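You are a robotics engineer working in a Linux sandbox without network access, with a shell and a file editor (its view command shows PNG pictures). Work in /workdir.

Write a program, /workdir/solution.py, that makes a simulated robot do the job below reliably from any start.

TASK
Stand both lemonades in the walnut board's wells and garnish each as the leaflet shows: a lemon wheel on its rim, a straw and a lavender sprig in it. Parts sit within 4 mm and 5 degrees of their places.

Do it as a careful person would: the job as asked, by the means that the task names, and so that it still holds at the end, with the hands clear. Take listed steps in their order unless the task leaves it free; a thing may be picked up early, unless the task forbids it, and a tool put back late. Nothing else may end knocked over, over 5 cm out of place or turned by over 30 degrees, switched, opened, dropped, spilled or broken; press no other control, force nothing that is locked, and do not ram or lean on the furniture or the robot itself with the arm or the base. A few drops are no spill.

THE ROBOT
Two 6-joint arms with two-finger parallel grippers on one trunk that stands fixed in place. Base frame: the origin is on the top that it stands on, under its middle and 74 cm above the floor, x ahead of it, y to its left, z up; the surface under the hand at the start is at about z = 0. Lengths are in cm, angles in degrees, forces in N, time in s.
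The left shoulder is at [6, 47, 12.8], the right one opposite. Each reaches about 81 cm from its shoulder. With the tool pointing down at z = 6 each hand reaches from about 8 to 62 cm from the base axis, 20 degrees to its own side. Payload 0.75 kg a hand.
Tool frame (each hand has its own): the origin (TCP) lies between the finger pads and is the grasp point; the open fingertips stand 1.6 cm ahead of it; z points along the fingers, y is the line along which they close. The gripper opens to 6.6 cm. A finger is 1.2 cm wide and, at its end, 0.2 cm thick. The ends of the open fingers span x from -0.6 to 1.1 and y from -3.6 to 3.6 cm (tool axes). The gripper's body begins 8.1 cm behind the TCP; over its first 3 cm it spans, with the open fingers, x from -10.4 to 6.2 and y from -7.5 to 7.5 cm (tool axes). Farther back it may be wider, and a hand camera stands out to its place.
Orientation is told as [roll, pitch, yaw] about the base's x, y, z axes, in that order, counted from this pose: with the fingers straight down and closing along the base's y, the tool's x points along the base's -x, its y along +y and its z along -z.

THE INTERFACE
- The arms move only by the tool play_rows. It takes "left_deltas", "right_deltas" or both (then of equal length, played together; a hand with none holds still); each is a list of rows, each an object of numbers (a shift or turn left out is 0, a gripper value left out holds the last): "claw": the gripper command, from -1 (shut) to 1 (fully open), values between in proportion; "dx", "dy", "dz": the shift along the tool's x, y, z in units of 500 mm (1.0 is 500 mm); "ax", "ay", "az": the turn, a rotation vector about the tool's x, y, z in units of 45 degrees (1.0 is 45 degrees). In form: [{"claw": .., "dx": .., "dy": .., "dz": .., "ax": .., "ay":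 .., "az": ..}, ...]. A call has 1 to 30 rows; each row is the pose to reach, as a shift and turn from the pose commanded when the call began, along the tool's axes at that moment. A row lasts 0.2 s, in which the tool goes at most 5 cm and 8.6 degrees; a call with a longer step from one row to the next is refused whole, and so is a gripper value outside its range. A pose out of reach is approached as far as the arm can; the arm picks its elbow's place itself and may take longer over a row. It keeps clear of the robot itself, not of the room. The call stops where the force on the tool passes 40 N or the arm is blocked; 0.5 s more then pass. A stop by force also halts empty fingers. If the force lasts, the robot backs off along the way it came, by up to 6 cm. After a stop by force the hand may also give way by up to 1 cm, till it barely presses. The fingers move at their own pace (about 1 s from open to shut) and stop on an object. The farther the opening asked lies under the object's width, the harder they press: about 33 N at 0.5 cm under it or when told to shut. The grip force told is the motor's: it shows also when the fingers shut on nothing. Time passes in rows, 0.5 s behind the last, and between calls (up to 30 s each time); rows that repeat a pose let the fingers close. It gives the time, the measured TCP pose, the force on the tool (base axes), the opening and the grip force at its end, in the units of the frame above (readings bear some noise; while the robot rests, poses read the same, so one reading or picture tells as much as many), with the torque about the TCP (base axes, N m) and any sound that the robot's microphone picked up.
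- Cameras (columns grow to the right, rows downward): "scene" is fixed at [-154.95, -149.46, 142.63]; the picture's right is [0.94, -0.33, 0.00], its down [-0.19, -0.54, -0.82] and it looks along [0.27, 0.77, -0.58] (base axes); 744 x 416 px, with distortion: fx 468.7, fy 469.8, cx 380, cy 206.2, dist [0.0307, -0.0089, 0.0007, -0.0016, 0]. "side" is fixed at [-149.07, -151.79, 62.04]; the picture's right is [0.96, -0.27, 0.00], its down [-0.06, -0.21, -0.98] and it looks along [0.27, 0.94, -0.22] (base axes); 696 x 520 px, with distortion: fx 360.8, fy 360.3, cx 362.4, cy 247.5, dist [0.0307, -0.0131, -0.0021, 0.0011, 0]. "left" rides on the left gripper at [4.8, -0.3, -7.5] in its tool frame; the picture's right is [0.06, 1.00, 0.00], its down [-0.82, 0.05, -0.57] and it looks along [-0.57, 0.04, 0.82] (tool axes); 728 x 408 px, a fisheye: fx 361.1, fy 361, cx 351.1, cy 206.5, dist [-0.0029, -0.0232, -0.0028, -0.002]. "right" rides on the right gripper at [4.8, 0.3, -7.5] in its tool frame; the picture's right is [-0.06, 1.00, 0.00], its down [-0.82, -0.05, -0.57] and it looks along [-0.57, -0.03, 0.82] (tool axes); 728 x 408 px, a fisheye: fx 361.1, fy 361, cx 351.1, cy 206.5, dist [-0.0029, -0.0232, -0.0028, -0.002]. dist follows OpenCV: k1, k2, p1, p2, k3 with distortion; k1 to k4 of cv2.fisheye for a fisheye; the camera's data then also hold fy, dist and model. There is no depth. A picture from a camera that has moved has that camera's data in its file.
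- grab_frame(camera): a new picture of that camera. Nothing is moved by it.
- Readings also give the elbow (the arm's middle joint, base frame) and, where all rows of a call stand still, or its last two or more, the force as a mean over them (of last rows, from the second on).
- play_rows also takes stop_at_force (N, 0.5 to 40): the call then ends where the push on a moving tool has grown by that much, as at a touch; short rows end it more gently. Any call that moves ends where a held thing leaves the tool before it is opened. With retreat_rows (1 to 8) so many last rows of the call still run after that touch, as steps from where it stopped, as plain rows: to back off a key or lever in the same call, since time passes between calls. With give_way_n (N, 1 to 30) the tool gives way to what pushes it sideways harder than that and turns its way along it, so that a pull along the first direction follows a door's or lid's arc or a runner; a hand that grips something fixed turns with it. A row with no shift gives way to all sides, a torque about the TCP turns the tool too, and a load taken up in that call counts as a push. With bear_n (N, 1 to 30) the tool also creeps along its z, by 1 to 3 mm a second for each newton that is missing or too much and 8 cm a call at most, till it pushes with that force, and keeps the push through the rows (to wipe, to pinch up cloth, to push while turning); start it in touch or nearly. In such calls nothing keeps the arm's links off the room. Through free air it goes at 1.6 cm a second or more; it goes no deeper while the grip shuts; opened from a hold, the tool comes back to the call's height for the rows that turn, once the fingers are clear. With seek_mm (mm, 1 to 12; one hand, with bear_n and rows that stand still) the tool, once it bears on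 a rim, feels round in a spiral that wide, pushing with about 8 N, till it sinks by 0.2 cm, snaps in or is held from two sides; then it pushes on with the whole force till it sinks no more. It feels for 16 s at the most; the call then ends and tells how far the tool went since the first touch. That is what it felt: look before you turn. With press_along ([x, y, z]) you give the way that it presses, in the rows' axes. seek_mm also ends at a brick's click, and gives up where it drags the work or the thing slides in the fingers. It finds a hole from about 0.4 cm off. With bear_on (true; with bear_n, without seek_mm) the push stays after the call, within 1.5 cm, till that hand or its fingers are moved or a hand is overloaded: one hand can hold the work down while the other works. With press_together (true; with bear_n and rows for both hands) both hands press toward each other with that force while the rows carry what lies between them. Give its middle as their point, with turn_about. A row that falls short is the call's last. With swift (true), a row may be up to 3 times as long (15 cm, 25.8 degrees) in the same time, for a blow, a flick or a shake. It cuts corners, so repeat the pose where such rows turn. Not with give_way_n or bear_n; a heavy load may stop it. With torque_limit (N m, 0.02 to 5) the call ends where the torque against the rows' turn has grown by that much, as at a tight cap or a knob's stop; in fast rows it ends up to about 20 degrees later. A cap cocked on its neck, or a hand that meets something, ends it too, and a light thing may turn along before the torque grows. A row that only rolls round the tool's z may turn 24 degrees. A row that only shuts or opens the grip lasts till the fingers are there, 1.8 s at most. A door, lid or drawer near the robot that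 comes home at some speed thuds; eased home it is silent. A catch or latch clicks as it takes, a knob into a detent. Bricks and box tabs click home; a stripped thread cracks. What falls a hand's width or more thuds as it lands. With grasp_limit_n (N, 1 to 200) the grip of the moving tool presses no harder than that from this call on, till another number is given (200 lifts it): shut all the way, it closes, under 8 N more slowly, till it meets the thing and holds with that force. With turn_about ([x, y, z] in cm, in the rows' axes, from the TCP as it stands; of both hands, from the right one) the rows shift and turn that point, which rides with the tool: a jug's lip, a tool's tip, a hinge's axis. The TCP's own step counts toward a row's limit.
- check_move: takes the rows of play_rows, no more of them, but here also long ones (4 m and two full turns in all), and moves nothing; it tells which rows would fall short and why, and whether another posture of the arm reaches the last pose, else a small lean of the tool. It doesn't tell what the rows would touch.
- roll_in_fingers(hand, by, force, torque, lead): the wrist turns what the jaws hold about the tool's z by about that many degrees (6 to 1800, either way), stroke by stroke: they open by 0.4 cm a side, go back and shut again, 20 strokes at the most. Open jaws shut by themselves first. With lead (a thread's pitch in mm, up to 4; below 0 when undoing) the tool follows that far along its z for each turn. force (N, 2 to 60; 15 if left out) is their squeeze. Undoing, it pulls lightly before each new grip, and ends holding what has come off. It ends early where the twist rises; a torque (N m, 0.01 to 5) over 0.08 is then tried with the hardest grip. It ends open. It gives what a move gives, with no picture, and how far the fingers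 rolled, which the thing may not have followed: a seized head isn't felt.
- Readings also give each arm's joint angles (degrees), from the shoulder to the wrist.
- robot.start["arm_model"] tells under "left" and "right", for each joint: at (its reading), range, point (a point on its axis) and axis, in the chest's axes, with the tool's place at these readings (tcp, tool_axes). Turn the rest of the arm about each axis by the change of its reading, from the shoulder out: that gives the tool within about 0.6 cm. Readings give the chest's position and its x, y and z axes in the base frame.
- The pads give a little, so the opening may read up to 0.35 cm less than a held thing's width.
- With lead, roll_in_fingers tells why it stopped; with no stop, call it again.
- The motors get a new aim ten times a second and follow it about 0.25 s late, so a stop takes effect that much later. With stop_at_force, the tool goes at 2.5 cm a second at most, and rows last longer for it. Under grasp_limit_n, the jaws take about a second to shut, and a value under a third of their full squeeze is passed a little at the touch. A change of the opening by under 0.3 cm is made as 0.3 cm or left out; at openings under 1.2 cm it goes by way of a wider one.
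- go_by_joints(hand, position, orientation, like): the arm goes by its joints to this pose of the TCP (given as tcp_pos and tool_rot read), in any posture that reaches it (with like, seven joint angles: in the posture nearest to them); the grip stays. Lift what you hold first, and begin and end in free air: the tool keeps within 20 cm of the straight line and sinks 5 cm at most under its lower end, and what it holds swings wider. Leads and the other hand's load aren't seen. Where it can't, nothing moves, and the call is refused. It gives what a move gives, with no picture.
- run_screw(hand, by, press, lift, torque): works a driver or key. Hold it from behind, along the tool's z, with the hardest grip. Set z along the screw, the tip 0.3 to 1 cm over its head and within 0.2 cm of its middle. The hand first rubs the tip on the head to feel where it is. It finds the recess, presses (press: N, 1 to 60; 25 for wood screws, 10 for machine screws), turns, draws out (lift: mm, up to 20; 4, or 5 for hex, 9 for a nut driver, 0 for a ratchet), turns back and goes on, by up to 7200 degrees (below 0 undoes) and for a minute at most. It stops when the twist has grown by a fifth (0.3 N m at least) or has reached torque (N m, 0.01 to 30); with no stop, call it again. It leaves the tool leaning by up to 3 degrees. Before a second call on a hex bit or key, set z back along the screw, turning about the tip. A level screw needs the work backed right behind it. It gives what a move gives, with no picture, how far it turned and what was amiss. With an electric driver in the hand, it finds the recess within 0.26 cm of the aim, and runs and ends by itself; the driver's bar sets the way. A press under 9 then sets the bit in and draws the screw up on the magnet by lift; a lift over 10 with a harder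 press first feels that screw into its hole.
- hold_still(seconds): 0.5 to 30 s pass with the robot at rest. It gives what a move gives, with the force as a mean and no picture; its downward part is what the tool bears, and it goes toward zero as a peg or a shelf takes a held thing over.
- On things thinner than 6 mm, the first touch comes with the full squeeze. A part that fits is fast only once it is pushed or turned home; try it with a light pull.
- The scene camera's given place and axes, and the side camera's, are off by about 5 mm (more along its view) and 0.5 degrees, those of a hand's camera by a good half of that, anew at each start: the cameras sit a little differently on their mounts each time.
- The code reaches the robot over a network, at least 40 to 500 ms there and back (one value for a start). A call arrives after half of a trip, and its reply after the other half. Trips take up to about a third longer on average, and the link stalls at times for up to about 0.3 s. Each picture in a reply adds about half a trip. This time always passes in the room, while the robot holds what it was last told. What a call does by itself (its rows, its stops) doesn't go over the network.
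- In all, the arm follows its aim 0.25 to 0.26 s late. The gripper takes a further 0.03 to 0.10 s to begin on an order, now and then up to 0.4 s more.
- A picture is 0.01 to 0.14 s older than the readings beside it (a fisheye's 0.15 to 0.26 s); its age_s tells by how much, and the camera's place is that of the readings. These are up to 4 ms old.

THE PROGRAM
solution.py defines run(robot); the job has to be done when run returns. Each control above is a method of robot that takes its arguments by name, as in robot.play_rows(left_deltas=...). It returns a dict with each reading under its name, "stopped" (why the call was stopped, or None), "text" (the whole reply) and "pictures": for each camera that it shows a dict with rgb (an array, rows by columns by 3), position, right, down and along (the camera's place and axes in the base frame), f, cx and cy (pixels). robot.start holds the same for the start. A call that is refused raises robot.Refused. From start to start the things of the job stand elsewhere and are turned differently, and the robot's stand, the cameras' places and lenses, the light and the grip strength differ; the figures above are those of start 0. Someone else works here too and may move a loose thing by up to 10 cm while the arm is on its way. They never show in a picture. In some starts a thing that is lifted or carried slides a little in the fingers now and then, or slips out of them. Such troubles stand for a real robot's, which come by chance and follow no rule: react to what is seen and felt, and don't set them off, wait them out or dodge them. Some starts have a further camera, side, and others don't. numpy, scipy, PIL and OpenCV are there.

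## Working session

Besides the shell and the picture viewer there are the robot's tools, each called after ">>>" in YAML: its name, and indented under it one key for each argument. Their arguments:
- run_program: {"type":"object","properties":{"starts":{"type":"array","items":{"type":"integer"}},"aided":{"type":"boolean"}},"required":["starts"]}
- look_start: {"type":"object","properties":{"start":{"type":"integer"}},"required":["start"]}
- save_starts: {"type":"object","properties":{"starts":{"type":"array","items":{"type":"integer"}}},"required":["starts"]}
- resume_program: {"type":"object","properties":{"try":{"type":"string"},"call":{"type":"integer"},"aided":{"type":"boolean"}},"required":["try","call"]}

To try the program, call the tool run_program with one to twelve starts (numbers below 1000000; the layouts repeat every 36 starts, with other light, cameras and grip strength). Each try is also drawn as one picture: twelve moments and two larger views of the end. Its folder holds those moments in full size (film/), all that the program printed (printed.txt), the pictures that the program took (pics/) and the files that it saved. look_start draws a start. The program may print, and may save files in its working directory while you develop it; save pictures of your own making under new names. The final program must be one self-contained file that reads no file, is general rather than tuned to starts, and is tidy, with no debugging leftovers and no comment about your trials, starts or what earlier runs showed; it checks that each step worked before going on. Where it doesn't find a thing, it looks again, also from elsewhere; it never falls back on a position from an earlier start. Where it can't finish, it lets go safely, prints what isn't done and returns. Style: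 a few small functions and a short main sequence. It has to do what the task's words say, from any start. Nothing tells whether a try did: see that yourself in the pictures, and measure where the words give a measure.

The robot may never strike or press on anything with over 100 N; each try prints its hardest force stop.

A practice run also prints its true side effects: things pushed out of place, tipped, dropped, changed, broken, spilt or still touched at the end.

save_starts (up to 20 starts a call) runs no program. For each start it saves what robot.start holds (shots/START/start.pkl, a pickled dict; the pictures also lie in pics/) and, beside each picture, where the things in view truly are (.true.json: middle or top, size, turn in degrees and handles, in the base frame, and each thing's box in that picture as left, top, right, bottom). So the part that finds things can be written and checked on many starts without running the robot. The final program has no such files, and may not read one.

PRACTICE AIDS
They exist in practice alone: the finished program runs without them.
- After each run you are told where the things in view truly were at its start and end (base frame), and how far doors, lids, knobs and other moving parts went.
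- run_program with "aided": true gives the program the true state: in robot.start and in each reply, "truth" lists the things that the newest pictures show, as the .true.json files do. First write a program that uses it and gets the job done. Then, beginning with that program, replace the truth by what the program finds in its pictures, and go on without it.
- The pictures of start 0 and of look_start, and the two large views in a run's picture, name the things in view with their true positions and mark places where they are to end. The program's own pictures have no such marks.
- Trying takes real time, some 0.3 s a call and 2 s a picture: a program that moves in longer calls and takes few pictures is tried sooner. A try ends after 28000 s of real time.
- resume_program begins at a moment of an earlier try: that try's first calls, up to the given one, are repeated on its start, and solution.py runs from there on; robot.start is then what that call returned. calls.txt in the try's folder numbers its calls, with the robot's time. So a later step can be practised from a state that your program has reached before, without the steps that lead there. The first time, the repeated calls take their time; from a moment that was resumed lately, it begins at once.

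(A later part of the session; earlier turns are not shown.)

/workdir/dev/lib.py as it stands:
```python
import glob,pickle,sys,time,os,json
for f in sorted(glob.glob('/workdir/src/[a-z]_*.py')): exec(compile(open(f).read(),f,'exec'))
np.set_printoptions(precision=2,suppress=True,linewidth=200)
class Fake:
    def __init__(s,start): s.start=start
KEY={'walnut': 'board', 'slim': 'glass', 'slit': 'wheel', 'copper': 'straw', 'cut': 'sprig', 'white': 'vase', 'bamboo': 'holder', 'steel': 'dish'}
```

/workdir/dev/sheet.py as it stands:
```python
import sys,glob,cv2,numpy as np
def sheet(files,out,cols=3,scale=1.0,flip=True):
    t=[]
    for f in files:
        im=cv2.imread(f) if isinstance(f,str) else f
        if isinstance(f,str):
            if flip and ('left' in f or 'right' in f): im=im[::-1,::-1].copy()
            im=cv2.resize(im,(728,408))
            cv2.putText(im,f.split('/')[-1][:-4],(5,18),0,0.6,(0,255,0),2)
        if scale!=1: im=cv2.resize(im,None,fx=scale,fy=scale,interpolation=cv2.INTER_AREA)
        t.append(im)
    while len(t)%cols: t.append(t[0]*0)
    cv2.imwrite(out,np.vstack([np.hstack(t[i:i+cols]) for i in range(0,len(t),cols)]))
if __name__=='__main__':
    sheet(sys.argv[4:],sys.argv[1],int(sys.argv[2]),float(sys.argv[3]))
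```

>>> run_program:
  starts: [0,1,2,3,4,5,7,8]
  aided: true

```text
start 0: the program ran to its end; ended at 3821 s after 1569 calls; force stops 0; side effects: gn sprig1 broken; picture: runs/021_start0/film.png
truly, at the start (base frame, cm): walnut serving board middle [20.1, -0.5, 0.9], turned -94.0 degrees; slim lemonade glass middle [15.6, 18.7, 7.5], turned -124.0 degrees; slit lemon wheel middle [6.9, -22.1, 3.2], turned -32.0 degrees; copper straw middle [25.2, -22.7, 10.6], turned -79.0 degrees; cut lavender sprig middle [27.7, 19.5, 11.2], turned -91.0 degrees; slim lemonade glass middle [11.2, 33.9, 7.5], turned -74.0 degrees; slit lemon wheel middle [3.9, -26.8, 3.2], turned -32.0 degrees; copper straw middle [26.3, -28.1, 10.6], turned -79.0 degrees; cut lavender sprig middle [35.2, 28.8, 11.2], turned -111.0 degrees; leaflet middle [42.7, -6.6, 13.3], turned -89.0 degrees; white bud vase middle [27.1, 22.0, 3.5], turned -90.0 degrees; bamboo straw holder middle [25.7, -25.4, 2.5], turned -79.0 degrees; white bud vase middle [35.0, 31.4, 3.5], turned -109.0 degrees; steel garnish dish middle [8.2, -26.2, 1.8], turned -122.0 degrees
truly, at the end (base frame, cm): walnut serving board middle [20.1, -0.5, 0.9], turned -94.0 degrees; slim lemonade glass middle [19.8, -6.6, 8.3], turned -116.0 degrees; slit lemon wheel middle [19.7, -9.3, 15.4], turned -93.0 degrees; copper straw middle [20.7, -6.2, 12.0], turned -64.0 degrees; cut lavender sprig middle [19.5, 6.9, 13.2], turned -20.0 degrees; slim lemonade glass middle [20.5, 5.4, 8.3], turned -104.0 degrees; slit lemon wheel middle [20.9, 8.1, 15.4], turned -95.0 degrees; copper straw middle [21.3, 4.6, 12.0], turned -79.0 degrees; cut lavender sprig middle [35.3, 28.8, 11.2], turned -112.0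 degrees; bamboo straw holder middle [25.7, -25.4, 2.5], turned -79.0 degrees; white bud vase middle [35.0, 31.4, 3.5], turned -109.0 degrees; white bud vase middle [27.1, 22.0, 3.5], turned -90.0 degrees; steel garnish dish middle [8.2, -26.2, 1.8], turned -122.0 degrees
292 the lemon wheel did not go into its place
1334 the lavender sprig has slid in the fingers
1569 Not done: the right lavender sprig is not seen in its place.
1569 Not done: the left lavender sprig is not seen in its place.

start 1: the program ran to its end; ended at 1946 s after 1032 calls; force stops 0; side effects: none; picture: runs/021_start1/film.png
truly, at the start (base frame, cm): walnut serving board middle [15.5, -6.9, 0.9], turned -90.0 degrees; slim lemonade glass middle [7.0, 14.1, 7.5], turned -61.0 degrees; slit lemon wheel middle [7.3, -26.2, 3.2], turned -4.0 degrees; copper straw middle [23.4, -28.9, 10.6], turned -108.0 degrees; cut lavender sprig middle [27.2, 5.2, 11.2], turned -105.0 degrees; slim lemonade glass middle [7.8, 25.9, 7.5], turned -58.0 degrees; slit lemon wheel middle [6.9, -31.8, 3.2], turned -4.0 degrees; copper straw middle [21.7, -34.2, 10.6], turned -108.0 degrees; cut lavender sprig middle [33.3, 17.7, 11.2], turned -90.0 degrees; bamboo straw holder middle [22.6, -31.5, 2.5], turned -108.0 degrees; leaflet middle [44.4, -11.8, 13.3], turned -98.0 degrees; steel garnish dish middle [10.4, -29.2, 1.8], turned -94.0 degrees; white bud vase middle [32.2, 20.0, 3.5], turned -88.0 degrees
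truly, at the end (base frame, cm): walnut serving board middle [15.5, -6.9, 0.9], turned -90.0 degrees; slim lemonade glass middle [15.6, -0.9, 8.3], turned -62.0 degrees; slit lemon wheel middle [15.6, 1.8, 15.4], turned -90.0 degrees; copper straw middle [16.4, -12.4, 12.0], turned -73.0 degrees; cut lavender sprig middle [26.9, 5.2, 11.2], turned -104.0 degrees; slim lemonade glass middle [15.6, -13.0, 8.3], turned -49.0 degrees; slit lemon wheel middle [6.9, -31.8, 3.2], turned -4.0 degrees; copper straw middle [16.3, -1.5, 12.0], turned -80.0 degrees; cut lavender sprig middle [33.3, 17.7, 11.2], turned -90.0 degrees; bamboo straw holder middle [22.6, -31.5, 2.5], turned -108.0 degrees; steel garnish dish middle [10.5, -29.2, 1.8], turned -94.0 degrees; white bud vase middle [27.2, 7.8, 3.5], turned -104.0 degrees; leaflet middle [44.4, -11.8, 13.3], turned -98.0 degrees
138 the glass is not clearly seen at its place
188 the glass is not clearly seen at its place
235 the glass did not go into its place
356 the glass is not clearly seen at its place
369 the glass is not clearly seen at its place
410 the glass did not go into its place
449 the glass is not clearly seen at its place
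460 the glass is not clearly seen at its place
622 the fingers have missed the lemon wheel
672 the fingers have missed the lemon wheel
726 the fingers have missed the lemon wheel
789 the fingers have missed the lemon wheel
837 the fingers have missed the lemon wheel
889 the fingers have missed the lemon wheel
1029 row 1 steps farther than a row can; nothing moved
1031 Not done: the right lemon wheel is not seen in its place.
1031 Not done: the right lavender sprig is not seen in its place.
1031 Not done: the left lavender sprig is not seen in its place.

start 2: the program ran to its end; ended at 2302 s after 1118 calls; force stops 0; side effects: gn sprig2 broken; picture: runs/021_start2/film.png
truly, at the start (base frame, cm): walnut serving board middle [16.9, -1.2, 0.9], turned -86.0 degrees; slim lemonade glass middle [19.1, 17.2, 7.5], turned -116.0 degrees; slit lemon wheel middle [1.1, -21.5, 3.2], turned -11.0 degrees; copper straw middle [24.9, -24.1, 10.6], turned -126.0 degrees; cut lavender sprig middle [29.7, 17.0, 11.2], turned -103.0 degrees; slim lemonade glass middle [6.0, 29.1, 7.5], turned -68.0 degrees; slit lemon wheel middle [0.0, -27.0, 3.2], turned -11.0 degrees; copper straw middle [21.7, -28.6, 10.6], turned -126.0 degrees; cut lavender sprig middle [24.7, 32.6, 11.2], turned -111.0 degrees; white bud vase middle [29.6, 19.5, 3.5], turned -102.0 degrees; bamboo straw holder middle [23.3, -26.3, 2.5], turned -126.0 degrees; leaflet middle [48.7, 3.1, 13.3], turned -99.0 degrees; white bud vase middle [24.5, 35.1, 3.5], turned -109.0 degrees; steel garnish dish middle [3.9, -24.9, 1.8], turned -101.0 degrees
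truly, at the end (base frame, cm): walnut serving board middle [16.9, -1.2, 0.9], turned -86.0 degrees; slim lemonade glass middle [17.2, -7.1, 8.3], turned -142.0 degrees; slit lemon wheel middle [16.5, 7.6, 15.4], turned -81.0 degrees; copper straw middle [17.9, -6.5, 12.0], turned -108.0 degrees; cut lavender sprig middle [16.6, -6.6, 13.5], turned -160.0 degrees; slim lemonade glass middle [16.3, 5.0, 8.3], turned -56.0 degrees; slit lemon wheel middle [17.5, -9.7, 15.4], turned -86.0 degrees; copper straw middle [17.1, 4.3, 12.0], turned -78.0 degrees; cut lavender sprig middle [15.5, 4.3, 13.5], turned 124.0 degrees; steel garnish dish middle [3.9, -24.9, 1.8], turned -101.0 degrees; white bud vase middle [24.5, 35.1, 3.5], turned -109.0 degrees; bamboo straw holder middle [23.3, -26.3, 2.5], turned -126.0 degrees; white bud vase middle [29.6, 19.5, 3.5], turned -102.0 degrees
126 the glass is not clearly seen at its place
827 the lavender sprig has slid in the fingers

start 3: the program ran to its end; ended at 5025 s after 2086 calls; force stops 2, the hardest at 49 N; side effects: gn wheel2 broken; picture: runs/021_start3/film.png
truly, at the start (base frame, cm): walnut serving board middle [18.0, 4.5, 0.9], turned -93.0 degrees; slim lemonade glass middle [5.2, 10.1, 7.5], turned -68.0 degrees; slit lemon wheel middle [20.1, -21.1, 3.2], turned 9.0 degrees; copper straw middle [33.7, -22.4, 10.6], turned -70.0 degrees; cut lavender sprig middle [29.3, 18.6, 11.2], turned -89.0 degrees; slim lemonade glass middle [7.5, 26.5, 7.5], turned -72.0 degrees; slit lemon wheel middle [21.0, -26.6, 3.2], turned 9.0 degrees; copper straw middle [35.6, -27.7, 10.6], turned -70.0 degrees; cut lavender sprig middle [15.7, 32.7, 11.2], turned -91.0 degrees; leaflet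 middle [48.0, 12.8, 13.3], turned -103.0 degrees; white bud vase middle [28.6, 21.1, 3.5], turned -88.0 degrees; steel garnish dish middle [23.8, -23.3, 1.8], turned -81.0 degrees; bamboo straw holder middle [34.6, -25.0, 2.5], turned -70.0 degrees; white bud vase middle [14.6, 35.0, 3.5], turned -89.0 degrees
truly, at the end (base frame, cm): walnut serving board middle [18.0, 4.5, 0.9], turned -93.0 degrees; slim lemonade glass middle [17.5, -1.6, 8.3], turned -36.0 degrees; slit lemon wheel middle [19.8, 12.8, 15.4], turned 72.0 degrees; copper straw middle [18.4, -1.1, 12.0], turned -38.0 degrees; cut lavender sprig middle [18.6, 12.2, 13.0], turned -115.0 degrees; slim lemonade glass middle [18.5, 10.4, 8.3], turned -83.0 degrees; slit lemon wheel middle [25.7, -23.4, 0.9], turned 10.0 degrees; copper straw middle [19.4, 9.6, 12.0], turned -15.0 degrees; cut lavender sprig middle [15.9, 32.7, 11.2], turned -92.0 degrees; white bud vase middle [14.6, 35.0, 3.5], turned -89.0 degrees; white bud vase middle [28.6, 21.1, 3.5], turned -88.0 degrees; bamboo straw holder middle [34.6, -25.0, 2.5], turned -70.0 degrees; steel garnish dish middle [25.6, -18.4, 1.8], turned -86.0 degrees
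153 the glass is not clearly seen at its place
209 the glass is not where it was
230 the glass is not where it was
373 the lemon wheel has slipped out of the fingers
435 the fingers have missed the lemon wheel
480 the lemon wheel is not where it was
521 the lemon wheel is not where it was
577 the right arm was stopped: stopped in row 4 (right hand): the force on the tool passed its limit at 41 N (the readings are from after the stop); the commanded pose is now the measured one
584 the lemon wheel is not where it was
625 there is no room to take the lemon wheel
632 the lemon wheel is not where it was
674 the lemon wheel is not where it was
708 no lemon wheel is to be seen
763 the fingers have missed the lemon wheel
860 the lemon wheel did not go into its place
1056 the lavender sprig has slid in the fingers
1777 the lavender sprig is not clearly seen at its place
1784 the lavender sprig is not where it was
2086 Not done: the left lemon wheel is not seen in its place.
2086 Not done: the right lemon wheel is not seen in its place.
2086 Not done: the right lavender sprig is not seen in its place.
2086 Not done: the left lavender sprig is not seen in its place.

start 4: the program ran to its end; ended at 3596 s after 1567 calls; force stops 0; side effects: none; picture: runs/021_start4/film.png
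truly, at the start (base frame, cm): walnut serving board middle [16.5, 2.7, 0.9], turned -104.0 degrees; slim lemonade glass middle [13.7, 22.0, 7.5], turned -62.0 degrees; slit lemon wheel middle [10.4, -20.9, 3.2], turned 3.0 degrees; copper straw middle [24.1, -21.2, 10.6], turned -84.0 degrees; cut lavender sprig middle [28.0, 18.3, 11.2], turned -88.0 degrees; slim lemonade glass middle [2.0, 30.1, 7.5], turned -107.0 degrees; slit lemon wheel middle [10.7, -26.5, 3.2], turned 3.0 degrees; copper straw middle [24.7, -26.7, 10.6], turned -84.0 degrees; cut lavender sprig middle [37.5, 23.4, 11.2], turned -56.0 degrees; white bud vase middle [27.2, 20.8, 3.5], turned -87.0 degrees; white bud vase middle [35.3, 24.7, 3.5], turned -54.0 degrees; leaflet middle [44.3, -8.6, 13.3], turned -97.0 degrees; bamboo straw holder middle [24.4, -24.0, 2.5], turned -84.0 degrees; steel garnish dish middle [13.9, -23.6, 1.8], turned -87.0 degrees
truly, at the end (base frame, cm): walnut serving board middle [16.5, 2.7, 0.9], turned -104.0 degrees; slim lemonade glass middle [15.0, -3.1, 8.3], turned -69.0 degrees; slit lemon wheel middle [14.1, -5.6, 15.4], turned 79.0 degrees; copper straw middle [15.2, -4.4, 11.8], turned -94.0 degrees; cut lavender sprig middle [12.9, 33.0, 0.4], turned 139.0 degrees; slim lemonade glass middle [17.8, 8.4, 8.3], turned -86.0 degrees; slit lemon wheel middle [18.4, 11.0, 15.4], turned 76.0 degrees; copper straw middle [18.8, 9.5, 11.9], turned -58.0 degrees; cut lavender sprig middle [19.1, 7.1, 13.2], turned -96.0 degrees; white bud vase middle [27.2, 20.8, 3.5], turned -87.0 degrees; white bud vase middle [35.3, 24.7, 3.5], turned -54.0 degrees; steel garnish dish middle [13.9, -23.6, 1.8], turned -87.0 degrees
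889 the lavender sprig has slipped out of the fingers
1014 the fingers have missed the lavender sprig
1159 the straw is not where it was
1558 row 1 steps farther than a row can; nothing moved
1566 Not done: the left straw is not seen in its place.
1566 Not done: the right straw is not seen in its place.
1566 Not done: the right lavender sprig is not seen in its place.
1566 Not done: the left lavender sprig is not seen in its place.

start 5: the program did not end by itself; ended at 233 s after 90 calls; force stops 0; side effects: none; picture: runs/021_start5/film.png
truly, at the start (base frame, cm): walnut serving board middle [19.0, -1.5, 0.9], turned -74.0 degrees; slim lemonade glass middle [15.9, 17.1, 7.5], turned -84.0 degrees; slit lemon wheel middle [5.9, -21.8, 3.2], turned 5.0 degrees; copper straw middle [25.4, -20.8, 10.6], turned -117.0 degrees; cut lavender sprig middle [35.0, 20.7, 11.2], turned -93.0 degrees; slim lemonade glass middle [1.3, 22.1, 7.5], turned -53.0 degrees; slit lemon wheel middle [6.3, -27.4, 3.2], turned 5.0 degrees; copper straw middle [22.9, -25.8, 10.6], turned -117.0 degrees; cut lavender sprig middle [16.8, 27.2, 11.2], turned -103.0 degrees; leaflet middle [44.5, -9.0, 13.3], turned -94.0 degrees; bamboo straw holder middle [24.1, -23.3, 2.5], turned -117.0 degrees; white bud vase middle [34.5, 23.2, 3.5], turned -92.0 degrees; steel garnish dish middle [9.4, -24.3, 1.8], turned -85.0 degrees; white bud vase middle [16.2, 29.7, 3.5], turned -101.0 degrees
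truly, at the end (base frame, cm): walnut serving board middle [19.0, -1.5, 0.9], turned -74.0 degrees; slim lemonade glass middle [15.9, 17.1, 7.5], turned -84.0 degrees; slit lemon wheel middle [5.9, -21.8, 3.2], turned 5.0 degrees; copper straw middle [25.4, -20.8, 10.6], turned -117.0 degrees; cut lavender sprig middle [35.0, 20.7, 11.2], turned -93.0 degrees; slim lemonade glass middle [1.3, 22.1, 7.5], turned -53.0 degrees; slit lemon wheel middle [6.3, -27.4, 3.2], turned 5.0 degrees; copper straw middle [22.9, -25.8, 10.6], turned -117.0 degrees; cut lavender sprig middle [16.8, 27.2, 11.2], turned -103.0 degrees; white bud vase middle [16.2, 29.7, 3.5], turned -101.0 degrees; bamboo straw holder middle [24.1, -23.3, 2.5], turned -117.0 degrees; steel garnish dish middle [9.4, -24.3, 1.8], turned -85.0 degrees; white bud vase middle [34.5, 23.2, 3.5], turned -92.0 degrees

start 7: the program ran to its end; ended at 1725 s after 804 calls; force stops 0; side effects: none; picture: runs/021_start7/film.png
truly, at the start (base frame, cm): walnut serving board middle [16.0, 1.9, 0.9], turned -77.0 degrees; slim lemonade glass middle [2.0, 10.3, 7.5], turned -110.0 degrees; slit lemon wheel middle [14.5, -26.0, 3.2], turned 17.0 degrees; copper straw middle [38.9, -18.8, 10.6], turned -91.0 degrees; cut lavender sprig middle [34.3, 7.5, 11.2], turned -97.0 degrees; slim lemonade glass middle [14.0, 22.7, 7.5], turned -75.0 degrees; slit lemon wheel middle [16.2, -31.3, 3.2], turned 17.0 degrees; copper straw middle [38.8, -24.4, 10.6], turned -91.0 degrees; cut lavender sprig middle [24.8, 24.9, 11.2], turned -124.0 degrees; white bud vase middle [34.0, 10.0, 3.5], turned -96.0 degrees; leaflet middle [50.3, 7.6, 13.3], turned -85.0 degrees; bamboo straw holder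 middle [38.8, -21.6, 2.5], turned -91.0 degrees; steel garnish dish middle [18.6, -27.7, 1.8], turned -73.0 degrees; white bud vase middle [25.2, 27.4, 3.5], turned -122.0 degrees
truly, at the end (base frame, cm): walnut serving board middle [16.0, 1.9, 0.9], turned -77.0 degrees; slim lemonade glass middle [14.5, 7.7, 8.3], turned -93.0 degrees; slit lemon wheel middle [17.8, -6.5, 15.4], turned 105.0 degrees; copper straw middle [39.0, -18.8, 10.6], turned -85.0 degrees; cut lavender sprig middle [34.0, 7.4, 11.2], turned -96.0 degrees; slim lemonade glass middle [17.2, -4.0, 8.3], turned -91.0 degrees; slit lemon wheel middle [13.9, 10.3, 15.4], turned 101.0 degrees; copper straw middle [15.2, 7.1, 12.0], turned -77.0 degrees; cut lavender sprig middle [25.0, 24.8, 11.2], turned -125.0 degrees; white bud vase middle [25.2, 27.4, 3.5], turned -122.0 degrees; steel garnish dish middle [18.6, -27.7, 1.8], turned -73.0 degrees; bamboo straw holder middle [38.8, -21.6, 2.5], turned -91.0 degrees; white bud vase middle [34.0, 10.0, 3.5], turned -96.0 degrees
102 the glass is not where it was
180 the glass is not clearly seen at its place
191 the glass is not clearly seen at its place
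203 the glass is not clearly seen at its place
259 the glass is not where it was
297 the glass is not where it was
375 the glass is not clearly seen at its place
415 the glass did not go into its place
796 row 1 steps farther than a row can; nothing moved
803 Not done: the right straw is not seen in its place.
803 Not done: the right lavender sprig is not seen in its place.
803 Not done: the left lavender sprig is not seen in its place.

start 8: the program ran to its end; ended at 3638 s after 1514 calls; force stops 0; side effects: none; picture: runs/021_start8/film.png
truly, at the start (base frame, cm): walnut serving board middle [23.8, 0.3, 0.9], turned -67.0 degrees; slim lemonade glass middle [0.2, 19.8, 7.5], turned -96.0 degrees; slit lemon wheel middle [9.9, -24.8, 3.2], turned -30.0 degrees; copper straw middle [28.0, -19.5, 10.6], turned -118.0 degrees; cut lavender sprig middle [27.7, 19.5, 11.2], turned -91.0 degrees; slim lemonade glass middle [9.9, 24.4, 7.5], turned -85.0 degrees; slit lemon wheel middle [7.1, -29.6, 3.2], turned -30.0 degrees; copper straw middle [25.3, -24.4, 10.6], turned -118.0 degrees; cut lavender sprig middle [15.9, 31.7, 11.2], turned -108.0 degrees; leaflet middle [47.2, 5.1, 13.3], turned -93.0 degrees; bamboo straw holder middle [26.7, -22.0, 2.5], turned -118.0 degrees; white bud vase middle [27.1, 22.0, 3.5], turned -90.0 degrees; steel garnish dish middle [11.4, -28.9, 1.8], turned -120.0 degrees; white bud vase middle [15.5, 34.3, 3.5], turned -106.0 degrees
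truly, at the end (base frame, cm): walnut serving board middle [23.8, 0.3, 0.9], turned -67.0 degrees; slim lemonade glass middle [26.0, -5.4, 8.3], turned -33.0 degrees; slit lemon wheel middle [20.3, 8.2, 15.4], turned -68.0 degrees; copper straw middle [26.5, -4.6, 12.0], turned 21.0 degrees; cut lavender sprig middle [25.6, -7.2, 13.2], turned -137.0 degrees; slim lemonade glass middle [21.5, 5.7, 8.3], turned -103.0 degrees; slit lemon wheel middle [27.0, -7.9, 15.4], turned -63.0 degrees; copper straw middle [22.3, 5.5, 12.0], turned -82.0 degrees; cut lavender sprig middle [21.1, 7.5, 13.1], turned 35.0 degrees; white bud vase middle [15.6, 34.3, 3.5], turned -106.0 degrees; steel garnish dish middle [11.4, -28.9, 1.8], turned -120.0 degrees; white bud vase middle [27.1, 22.0, 3.5], turned -90.0 degrees; bamboo straw holder middle [26.7, -22.0, 2.5], turned -118.0 degrees
224 the glass did not go into its place
1145 there is no room to take the lavender sprig
1161 there is no room to take the lavender sprig
1177 there is no room to take the lavender sprig
1505 row 1 steps farther than a row can; nothing moved
1513 Not done: the left straw is not seen in its place.
1513 Not done: the right lavender sprig is not seen in its place.
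1513 Not done: the left lavender sprig is not seen in its place.
```

```bash
cd /workdir; ls runs/021_start5; cat runs/021_start5/printed.txt | tail -5; tail -20 runs/021_start5/out.txt | cut -c1-260; tail -3 runs/021_start5/calls.txt | cut -c1-300; for s in 0 1 2 3 4 7 8; do tail -1 runs/021_start$s/out.txt; done; cat dev/rec.py
```

```text
calls.txt
film
film.png
out.txt
pics
printed.txt
snaps.txt
solution.py
  68   186 p18   SURVEY
  79   211 p21   SURVEY
  89   232 p24    stock Glass at [16.54 16.89  7.47] tilt 0.61 | err [ 0.07  0.02 -0.03] true tilt 0
  89   232 p24    stock Glass at [ 1.83 21.85  7.17] tilt 0.24 | err [-0.07 -0.07 -0.33] true tilt 0
  89   232 p24    stock Sprig at [17.36 27.16 11.26] tilt 24.19 | err [-0.05  0.2   0.06] true tilt 23
  89   232 p24    stock Sprig at [35.75 20.46 11.18] tilt 23.19 | err [ 0.16  0.08 -0.02] true tilt 23
  89   232 p24    stock Wheel at [  6.27 -22.06   3.28] tilt 0.44 yaw 4.8 | err [-0.04 -0.07  0.08] true tilt 0 yawerr 0.0
  89   232 p24    stock Wheel at [  6.78 -27.64   3.23] tilt 0.12 yaw 3.6 | err [ 0.09 -0.04  0.03] true tilt 0 yawerr -1.2
  89   232 p24    stock Straw at [ 23.38 -26.18  10.51] tilt 0.16 | err [ 0.08 -0.11 -0.09] true tilt 0
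  89   232 p24    stock Straw at [ 25.93 -21.2   10.35] tilt 0.16 | err [ 0.11 -0.12 -0.25] true tilt 0
  89   232 p24  ADVANCE Glass 1 {}
  89   232 p24   PICK
88 225.7 s grab_frame
89 231.6 s play_rows
90 232.8 s play_rows
1569  3821 p393 real 4061 s cpu 235
1031  1946 p228 real 1809 s cpu 157
1118  2302 p265 real 2467 s cpu 157
2086  5025 p535 real 5303 s cpu 424
1566  3596 p403 real 3904 s cpu 258
 803  1725 p198 real 1761 s cpu 167
1513  3638 p375 real 3736 s cpu 226
exec(open('/workdir/dev/lib.py').read())
exec(open('/workdir/dev/sheet.py').read().split("if __name__")[0])
import re
KEY={k:v.capitalize() if v in('board','glass','wheel','straw','sprig') else v for k,v in KEY.items()}
MID=dict(Board=.85,Glass=7.5,Wheel=0,Straw=10,Sprig=11.5)
def thing(d): return globals()[d[0]](d[1],d[2])
class Run:
    def __init__(s,name):
        s.dir=glob.glob(f'/workdir/runs/{name}')[0];d=pickle.load(open(s.dir+'/rec.pkl','rb'));s.rec,s.pics,s.ready,s.d=d['rec'],d['pics'],d['ready'],d
        s.files=sorted((f for f in glob.glob(s.dir+'/pics/*.png') if not f.split('/')[-1].startswith('000_')),key=lambda f:int(f.split('/')[-1].split('_')[0]))[-len(s.pics):]
    def picture(s,k): return dict(s.pics[k],rgb=cv2.imread(s.files[k])[...,::-1].copy())
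    def view(s,d):
        p,R=d['tool'];v=View(s.picture(d['k']),d['tool'],(R.T@(d['p']-p),R.T@d['R']),d['gap']);v.k=d['k'];return v
    def case(s,i):
        r=s.rec[i];return [s.view(d) for d in r['views']],[thing(t) for t in r['things']],r['spreads']
    def truth(s,i,name,near):
        r=s.rec[i];g=r['gauge'];T=[t for d in sorted(r['views'],key=lambda d:-d['k'])[:3] for t in s.pics[d['k']]['truth'] or [] if KEY.get(t['name'].split()[0])==name]
        if not T: return None
        t=min(T,key=lambda t:np.linalg.norm(g[1]@t['centre']+g[2]-near).round(0));return np.r_[g[1]@t['centre']+g[2],t['yaw']+g[0],t['tilt']]
def draw(view,curves,zoom=3,box=None,size=None,flip=True,gain=1.0,text=''):
    """curves: list of (points, colour)"""
    px=[view.pixels(np.asarray(c[0]).reshape(-1,3)) for c in curves]
    if box is None:
        allp=np.vstack(px); c=(allp.min(0)+allp.max(0))/2
        if size is None: size=(200,140)
        box=(c-np.array(size)/2).round().astype(int).tolist()+list(size)
    x,y,w,h=box
    M=np.array([[zoom,0,-x*zoom],[0,zoom,-y*zoom]],float)
    im=cv2.warpAffine(np.clip(view.picture['rgb'][...,::-1]*gain,0,255).astype(np.uint8),M,(int(w*zoom),int(h*zoom)),flags=cv2.INTER_CUBIC)
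    for p,c in zip(px,curves):
        for u in (p-[x,y])*zoom:
            if np.all(np.abs(u)<1e4): cv2.circle(im,tuple((u*16).astype(int).tolist()),16,c[1],-1,cv2.LINE_AA,4)
    if flip: im=im[::-1,::-1].copy()
    if text: cv2.putText(im,text,(4,16),0,0.5,(0,255,0),1,cv2.LINE_AA)
    return im
def overlay(view,things,zoom=3,size=(200,200),reach=.1,text='',gain=1.2,box=None):
    cur=[]
    for t in things:
        pts,sl,g,c=find_edges(view,t,reach);ok=np.abs(g)<1.2
        cur+=[(pts[ok],(0,255,0)),(pts[~ok],(0,0,255))]
    if not sum(len(c[0]) for c in cur): cur=[(things[0].p[None],(255,0,0))]
    return draw(view,cur,zoom,size=size,text=text,gain=gain,box=box)
def strip(view,t,lo=-1,hi=24,half=1.6,res=36,gain=1.3):
    """The picture rectified onto the plane through a stick's axis."""
    side=unit(np.cross(t.R[:,2],view.p-t.p));z=np.arange(hi,lo,-1/res);u=np.arange(-half,half,1/res)
    P=t.place(np.outer(z,Z))[:,None]+u[:,None]*side;px=view.pixels(P).astype(np.float32)
    im=cv2.remap(np.clip(view.picture['rgb'][...,::-1]*gain,0,255).astype(np.uint8),px[...,0],px[...,1],cv2.INTER_CUBIC)
    im[::12,len(u)//2]=(0,0,255);return im
```

```bash
cd /workdir; sed -n 1,75p runs/021_start1/out.txt | cut -c1-230
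```

```text
  67   188 p18   SURVEY
  78   220 p21   SURVEY
  88   245 p24    stock Glass at [ 6.38 13.93  7.29] tilt 0.44 | err [-0.1   0.02 -0.21] true tilt 0
  88   245 p24    stock Glass at [ 7.12 25.86  7.37] tilt 0.50 | err [-0.07  0.13 -0.13] true tilt 0
  88   245 p24    stock Sprig at [32.81 17.69 11.13] tilt 23.13 | err [ 0.06 -0.04 -0.07] true tilt 23
  88   245 p24    stock Sprig at [26.73  5.4  10.96] tilt 23.80 | err [-0.03  0.22 -0.24] true tilt 23
  88   245 p24    stock Wheel at [  7.03 -26.39   3.25] tilt 0.16 yaw 175.9 | err [-0.09 -0.01  0.05] true tilt 0 yawerr -0.6
  88   245 p24    stock Wheel at [  6.67 -32.11   3.16] tilt 0.56 yaw 177.6 | err [-0.1  -0.12 -0.04] true tilt 0 yawerr 1.1
  88   245 p24    stock Straw at [ 21.6  -34.39  10.53] tilt 0.11 | err [ 0.02 -0.13 -0.07] true tilt 0
  88   245 p24    stock Straw at [ 23.11 -28.99  10.4 ] tilt 0.28 | err [-0.13 -0.04 -0.2 ] true tilt 0
  88   245 p24  ADVANCE Glass 1 {}
  88   245 p24   PICK
  95   273 p26    sight #0 Glass at [ 7.06 25.77  7.51] tilt 0.48 | err [-0.12  0.05  0.01] true tilt 0 | q 50:112/24:101 sd 0.06 0.15
  98   279 p27    sight #1 Glass at [ 7.24 25.8   7.47] tilt 0.50 | err [ 0.06  0.08 -0.03] true tilt 0 | q 50:93/50:114/21:101 sd 0.07 0.15
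  99   281 p27     settle 1 ok [-0.06  0.04 -0.19] [0.46 0.13 0.28] F [0.0, 0.4, -0.9]
 101   283 p28    sight #2 Glass at [ 7.21 25.69  7.52] tilt 0.54 | err [ 0.02 -0.03  0.02] true tilt 0 | q 41:97/49:93/50:114/21:100 sd 0.05 0.14
 102   285 p28     settle 1 ok [ 0.07  0.04 -0.07] [ 0.44 -0.    0.11] F [0.5, -1.5, -0.7]
 104   286 p29    sight #3 Glass at [ 7.16 25.75  7.61] tilt 0.51 | err [-0.03  0.03  0.11] true tilt 0 | q 37:97/41:97/49:93/50:112/21:100 sd 0.04 0.13
 105   288 p29     settle 1 ok [-0.1  -0.01  0.01] [ 0.06  0.25 -0.14] F [-0.8, -2.1, -0.8]
 106   290 p29    grip 0 left [  7.11  26.01  12.72 -89.55  30.26  -0.03] F [0.2, -0.1, -0.4] gap 5.54
 107   292 p29  ADVANCE Glass 1 {}
 107   292 p29   PLACE
 111   304 p29     settle 2 ok [-0.03  0.06 -0.04] [0.34 0.04 0.08] F [-0.6, 4.4, -5.6]
 119   320 p32    compare #4 Glass at [ 15.29 -12.85  11.35] tilt 0.31 | err [-0.02  0.16 -0.05] true tilt 1 | q 27:114/44:123/10:81 141:167/102:153/8:39 sd 0.07 0.31
 125   328 p32     settle 6 NO [ 0.06  0.1  -0.01] [ 0.36 -0.03  0.07] F [-0.3, 2.6, -2.7]
 129   334 p32     settle 4 ok [-0.08 -0.07 -0.01] [-0.06 -0.01 -0.2 ] F [0.5, -3.0, -2.5]
 137   347 p35    compare #5 Glass at [ 15.1  -13.39   9.56] tilt 2.20 | err [-0.11 -0.18  0.16] true tilt 1 | q 33:111/26:124/10:92 68:137/123:160/4:57 sd 0.07 0.33
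 138   349 p35  ** the glass is not clearly seen at its place
 138   349 p35  ADVANCE Glass 1 {}
 138   349 p35   PLACE
 145   359 p35     settle 6 NO [-0.02 -0.02  0.23] [ 0.04  0.02 -0.18] F [0.1, -2.1, -4.5]
 153   371 p38    compare #6 Glass at [ 15.14 -13.24  11.97] tilt 1.09 | err [-0.07 -0.03 -0.13] true tilt 1 | q 28:124/30:120/17:88 150:178/133:166/7:37 sd 0.06 0.29
 156   375 p38     settle 3 ok [-0.06 -0.04  0.05] [-0.22  0.31 -0.05] F [1.1, -4.0, -4.3]
 161   382 p38     settle 5 ok [ 0.06 -0.06  0.08] [ 0.25 -0.04 -0.02] F [-0.2, 0.3, -3.4]
 170   401 p41    compare #7 Glass at [ 15.18 -12.94   9.66] tilt 0.62 | err [-0.13 -0.03  0.06] true tilt 1 | q 37:113/35:120/8:78 119:155/135:163/12:43 sd 0.06 0.27
 176   410 p41     settle 6 ok [ 0.01 -0.02  0.05] [-0.12  0.07  0.17] F [-0.5, 3.9, -4.9]
 178   412 p41     settle 2 ok [-0.03 -0.04 -0.09] [ 0.09  0.02 -0.16] F [1.1, 0.5, -3.0]
 187   430 p44    compare #8 Glass at [ 15.16 -13.09   8.63] tilt 1.88 | err [-0.15  0.12  0.33] true tilt 0 | q 29:124/25:124/11:74 118:145/98:160/14:47 sd 0.06 0.33
 188   433 p44  ** the glass is not clearly seen at its place
 188   433 p44  ADVANCE Glass 1 {}
 188   433 p44   PLACE
 191   437 p44     settle 2 ok [-0.05 -0.05  0.  ] [-0.06  0.07 -0.  ] F [0.3, -7.2, -3.2]
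 199   451 p47    compare #9 Glass at [ 15.21 -13.03  11.56] tilt 1.13 | err [ 0.01 -0.11 -0.04] true tilt 0 | q 37:108/40:97/18:81 105:146/137:164/8:40 sd 0.08 0.33
 205   459 p47     settle 6 ok [-0.07 -0.01  0.05] [-0.15  0.22 -0.18] F [0.0, 1.4, -4.1]
 207   462 p47     settle 2 ok [-0.04 -0.09 -0.01] [-0.13  0.04  0.1 ] F [0.8, -2.5, -3.6]
 216   485 p50    compare #10 Glass at [ 15.17 -13.05   9.52] tilt 0.55 | err [-0.04 -0.04  0.12] true tilt 1 | q 26:118/44:121/16:77 139:168/101:171/10:43 sd 0.07 0.31
 222   494 p50     settle 6 NO [ 0.03  0.14 -0.46] [ 0.56 -0.1  -0.03] F [1.0, -1.5, -4.4]
 225   498 p50     settle 3 ok [0.08 0.08 0.06] [ 0.06 -0.15  0.1 ] F [-0.7, 2.4, -5.6]
 234   513 p53    compare #11 Glass at [ 15.18 -13.05   8.78] tilt 0.68 | err [-0.03  0.06  0.08] true tilt 1 | q 46:121/31:119/13:74 140:175/98:135/12:44 sd 0.05 0.24
 234   513 p53    misfit Glass [0.48 0.68]
 235   516 p53  ** the glass did not go into its place
 235   516 p53  ADVANCE Glass 1 {}
 235   516 p53   PLACE
 237   518 p53     settle 1 ok [ 0.09 -0.   -0.04] [ 0.11 -0.29 -0.18] F [0.7, -2.1, -4.8]
 245   534 p56    compare #12 Glass at [ 15.3  -13.27  11.65] tilt 0.59 | err [-0.01 -0.16 -0.05] true tilt 0 | q 49:124/40:120/9:75 138:166/100:167/6:37 sd 0.08 0.31
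 251   542 p56     settle 6 NO [-0.07 -0.09  0.26] [-0.46 -0.06  0.25] F [0.2, -2.3, -3.9]
 256   550 p56     settle 5 ok [-0.03  0.07 -0.02] [ 0.36 -0.19 -0.24] F [-1.1, 4.7, -3.8]
 264   562 p59    compare #13 Glass at [ 15.23 -12.8    9.64] tilt 0.88 | err [0.02 0.11 0.04] true tilt 1 | q 30:124/52:124/11:74 56:178/137:166/11:43 sd 0.07 0.34
 270   571 p59     settle 6 NO [-0.08  0.06 -0.04] [ 0.29  0.26 -0.25] F [0.8, -1.4, -3.2]
 273   575 p59     settle 3 ok [-0.03  0.01  0.02] [ 0.01  0.06 -0.21] F [-0.6, 2.9, -3.8]
 283   598 p62    compare #14 Glass at [ 15.21 -12.94   8.49] tilt 0.73 | err [-0.1   0.17  0.19] true tilt 0 | q 42:124/24:92/17:75 134:163/93:153/13:49 sd 0.07 0.34
 283   598 p62    misfit Glass [0.2  0.73]
 284   600 p62    grip 6.6 left [ 15.24 -13.03  13.57 -81.13  30.64  -0.29] F [-0.3, -0.2, -0.7] gap 6.6
 285   603 p62  ADVANCE Glass 1 {}
 285   603 p62   INSPECT
 293   616 p65    compare #15 Glass at [ 15.31 -12.91   8.5 ] tilt 0.77 | err [0.  0.2 0.2] true tilt 0 | q 29:124/40:124/55:92 113:177/114:145/14:42 sd 0.06 0.26
 293   616 p65    misfit Glass [0.25 0.77]
 293   616 p65  ADVANCE Glass 0 {}
 293   616 p65   PICK
 300   633 p67    sight #16 Glass at [ 6.36 14.06  7.69] tilt 0.18 | err [-0.12  0.15  0.19] true tilt 0 | q 22:118/43:113 sd 0.09 0.16
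 303   637 p68    sight #17 Glass at [ 6.41 13.88  7.63] tilt 0.29 | err [-0.07 -0.03  0.13] true tilt 0 | q 58:95/28:120/48:113 sd 0.06 0.15
 304   640 p68     settle 1 ok [ 0.04  0.05 -0.13] [ 0.32 -0.04  0.16] F [0.0, 0.8, -0.3]
 306   641 p69    sight #18 Glass at [ 6.41 13.86  7.63] tilt 0.48 | err [-0.07 -0.05  0.13] true tilt 0 | q 59:96/63:95/27:120/47:113 sd 0.05 0.13
 307   643 p69     settle 1 ok [ 0.02  0.1  -0.02] [ 0.09 -0.2  -0.18] F [0.4, 0.5, -0.6]
 309   644 p70    sight #19 Glass at [ 6.41 13.84  7.65] tilt 0.50 | err [-0.08 -0.07  0.15] true tilt 0 | q 51:97/60:97/62:95/27:120/47:113 sd 0.04 0.12
```

```bash
cd /workdir; dmesg 2>/dev/null | tail -5; free -m; cat /sys/fs/cgroup/memory.events 2>/dev/null; cat /sys/fs/cgroup/memory.max /sys/fs/cgroup/memory.peak 2>/dev/null; df -h /workdir | tail -1; for s in 1 4 7 8; do echo == $s; grep -B7 'steps farther' runs/021_start$s/out.txt | cut -c1-200; done
```

```text
               total        used        free      shared  buff/cache   available
Mem:            3987         339        3727          13          87        3647
Swap:              0           0           0
/dev/vda        252G  4.1G   78G   5% /
== 1
1016  1905 p225  INSPECT
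1023  1934 p226 !! play_rows {'left hand out of reach, approached as far as the arm can': "row 21 (row 21: the arm would meet the robot's body; short by 0.5 cm and 1.0 degrees)"}
1027  1936 p228   compare #80 Straw at [ 16.17 -12.63  12.09] tilt 0.33 | err [ 0.06 -0.12  0.09] true tilt 0 | q 77:96/87:96/44:53 52:83/0:8/5:33 60:124/52:85/10:18 sd 0.08 0.29
1027  1936 p228   misfit Straw [0.12 0.33]
1027  1936 p228 ADVANCE Sprig 1 {}
1027  1936 p228  PICK
1029  1942 p228 !! play_rows {'left hand out of reach, approached as far as the arm can': "row 1 (row 1: the arm would meet the robot's body; short by 2.9 cm and 5.0 degrees)"}
1029  1942 p228 ** row 1 steps farther than a row can; nothing moved
== 4
1550  3551 p402   sight #170 Sprig at [18.66  6.53 12.7 ] tilt 12.53 | err [-0.4  -0.32 -0.6 ] true tilt 12 | q 16:33/14:31/18:26/47:70/10:64 sd 0.10 0.73
1551  3554 p402    settle 1 ok [-0.03 -0.03  0.03] [0.05 0.07 0.1 ] F [0.7, -1.2, 0.2]
1552  3559 p402   grip 0 left [ 20.62   6.21  23.67 -54.77  38.47 -11.23] F [0.9, 0.9, -0.1] gap 0.99
1554  3567 p402 ADVANCE Straw 0 {}
1554  3567 p402  INSPECT
1555  3568 p402 !! play_rows {'right hand out of reach, approached as far as the arm can': "row 1 (row 1: the arm would meet the robot's body; short by 2.8 cm and 5.0 degrees)"}
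1558  3572 p403 !! play_rows {'right hand out of reach, approached as far as the arm can': "row 1 (row 1: the arm would meet the robot's body; short by 2.0 cm and 4.0 degrees)"}
1558  3572 p403 ** row 1 steps farther than a row can; nothing moved
== 7
 773  1639 p193   sight #62 Straw at [ 39.   -19.34  10.47] tilt 0.21 | err [-0.09 -0.17 -0.13] true tilt 0 | q 51:53/49:53/46:49/87:96/82:90 sd 0.11 0.23
 776  1644 p193    settle 3 ok [0.02 0.04 0.02] [ 0.1   0.1  -0.04] F [0.3, 0.9, 0.7]
 777  1650 p193   grip 0 right [ 38.71 -19.53  19.84  24.11  39.85  -0.26] F [0.9, -0.2, 0.1] gap 0.67
 778  1653 p193 ADVANCE Straw 1 {}
 778  1653 p193  PLACE
 780  1660 p193    settle 1 ok [-0.08  0.03  0.03] [-0.01 -0.   -0.02] F [0.7, 2.7, 1.9]
 796  1701 p198 !! play_rows {'left hand out of reach, approached as far as the arm can': "row 1 (row 1: the arm would meet the robot's body; short by 0.9 cm and 5.0 degrees)"}
 796  1701 p198 ** row 1 steps farther than a row can; nothing moved
== 8
1497  3595 p373   misfit Straw [1.21 8.54]
1497  3595 p373 ADVANCE Straw 0 {'Spr1': 0, 'Str0': 0}
1497  3595 p373  PICK
1499  3602 p373 !! play_rows {'right hand out of reach, approached as far as the arm can': "row 2 (row 2: the arm would meet the robot's body; short by 1.1 cm and 5.0 degrees)"}
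1502  3606 p374 !! play_rows {'right hand out of reach, approached as far as the arm can': "row 1 (row 1: the arm would meet the robot's body; short by 1.5 cm and 5.0 degrees)"}
1504  3608 p375   sight #162 Straw at [23.7   6.32 11.33] tilt 9.76 | err [ 0.9   0.63 -0.67] true tilt 0 | q 80:96/80:96 sd 0.34 2.14
1505  3610 p375 !! play_rows {'right hand out of reach, approached as far as the arm can': "row 2 (row 2: the arm would meet the robot's body; short by 1.2 cm and 5.0 degrees)"}
1505  3610 p375 ** row 1 steps farther than a row can; nothing moved
```

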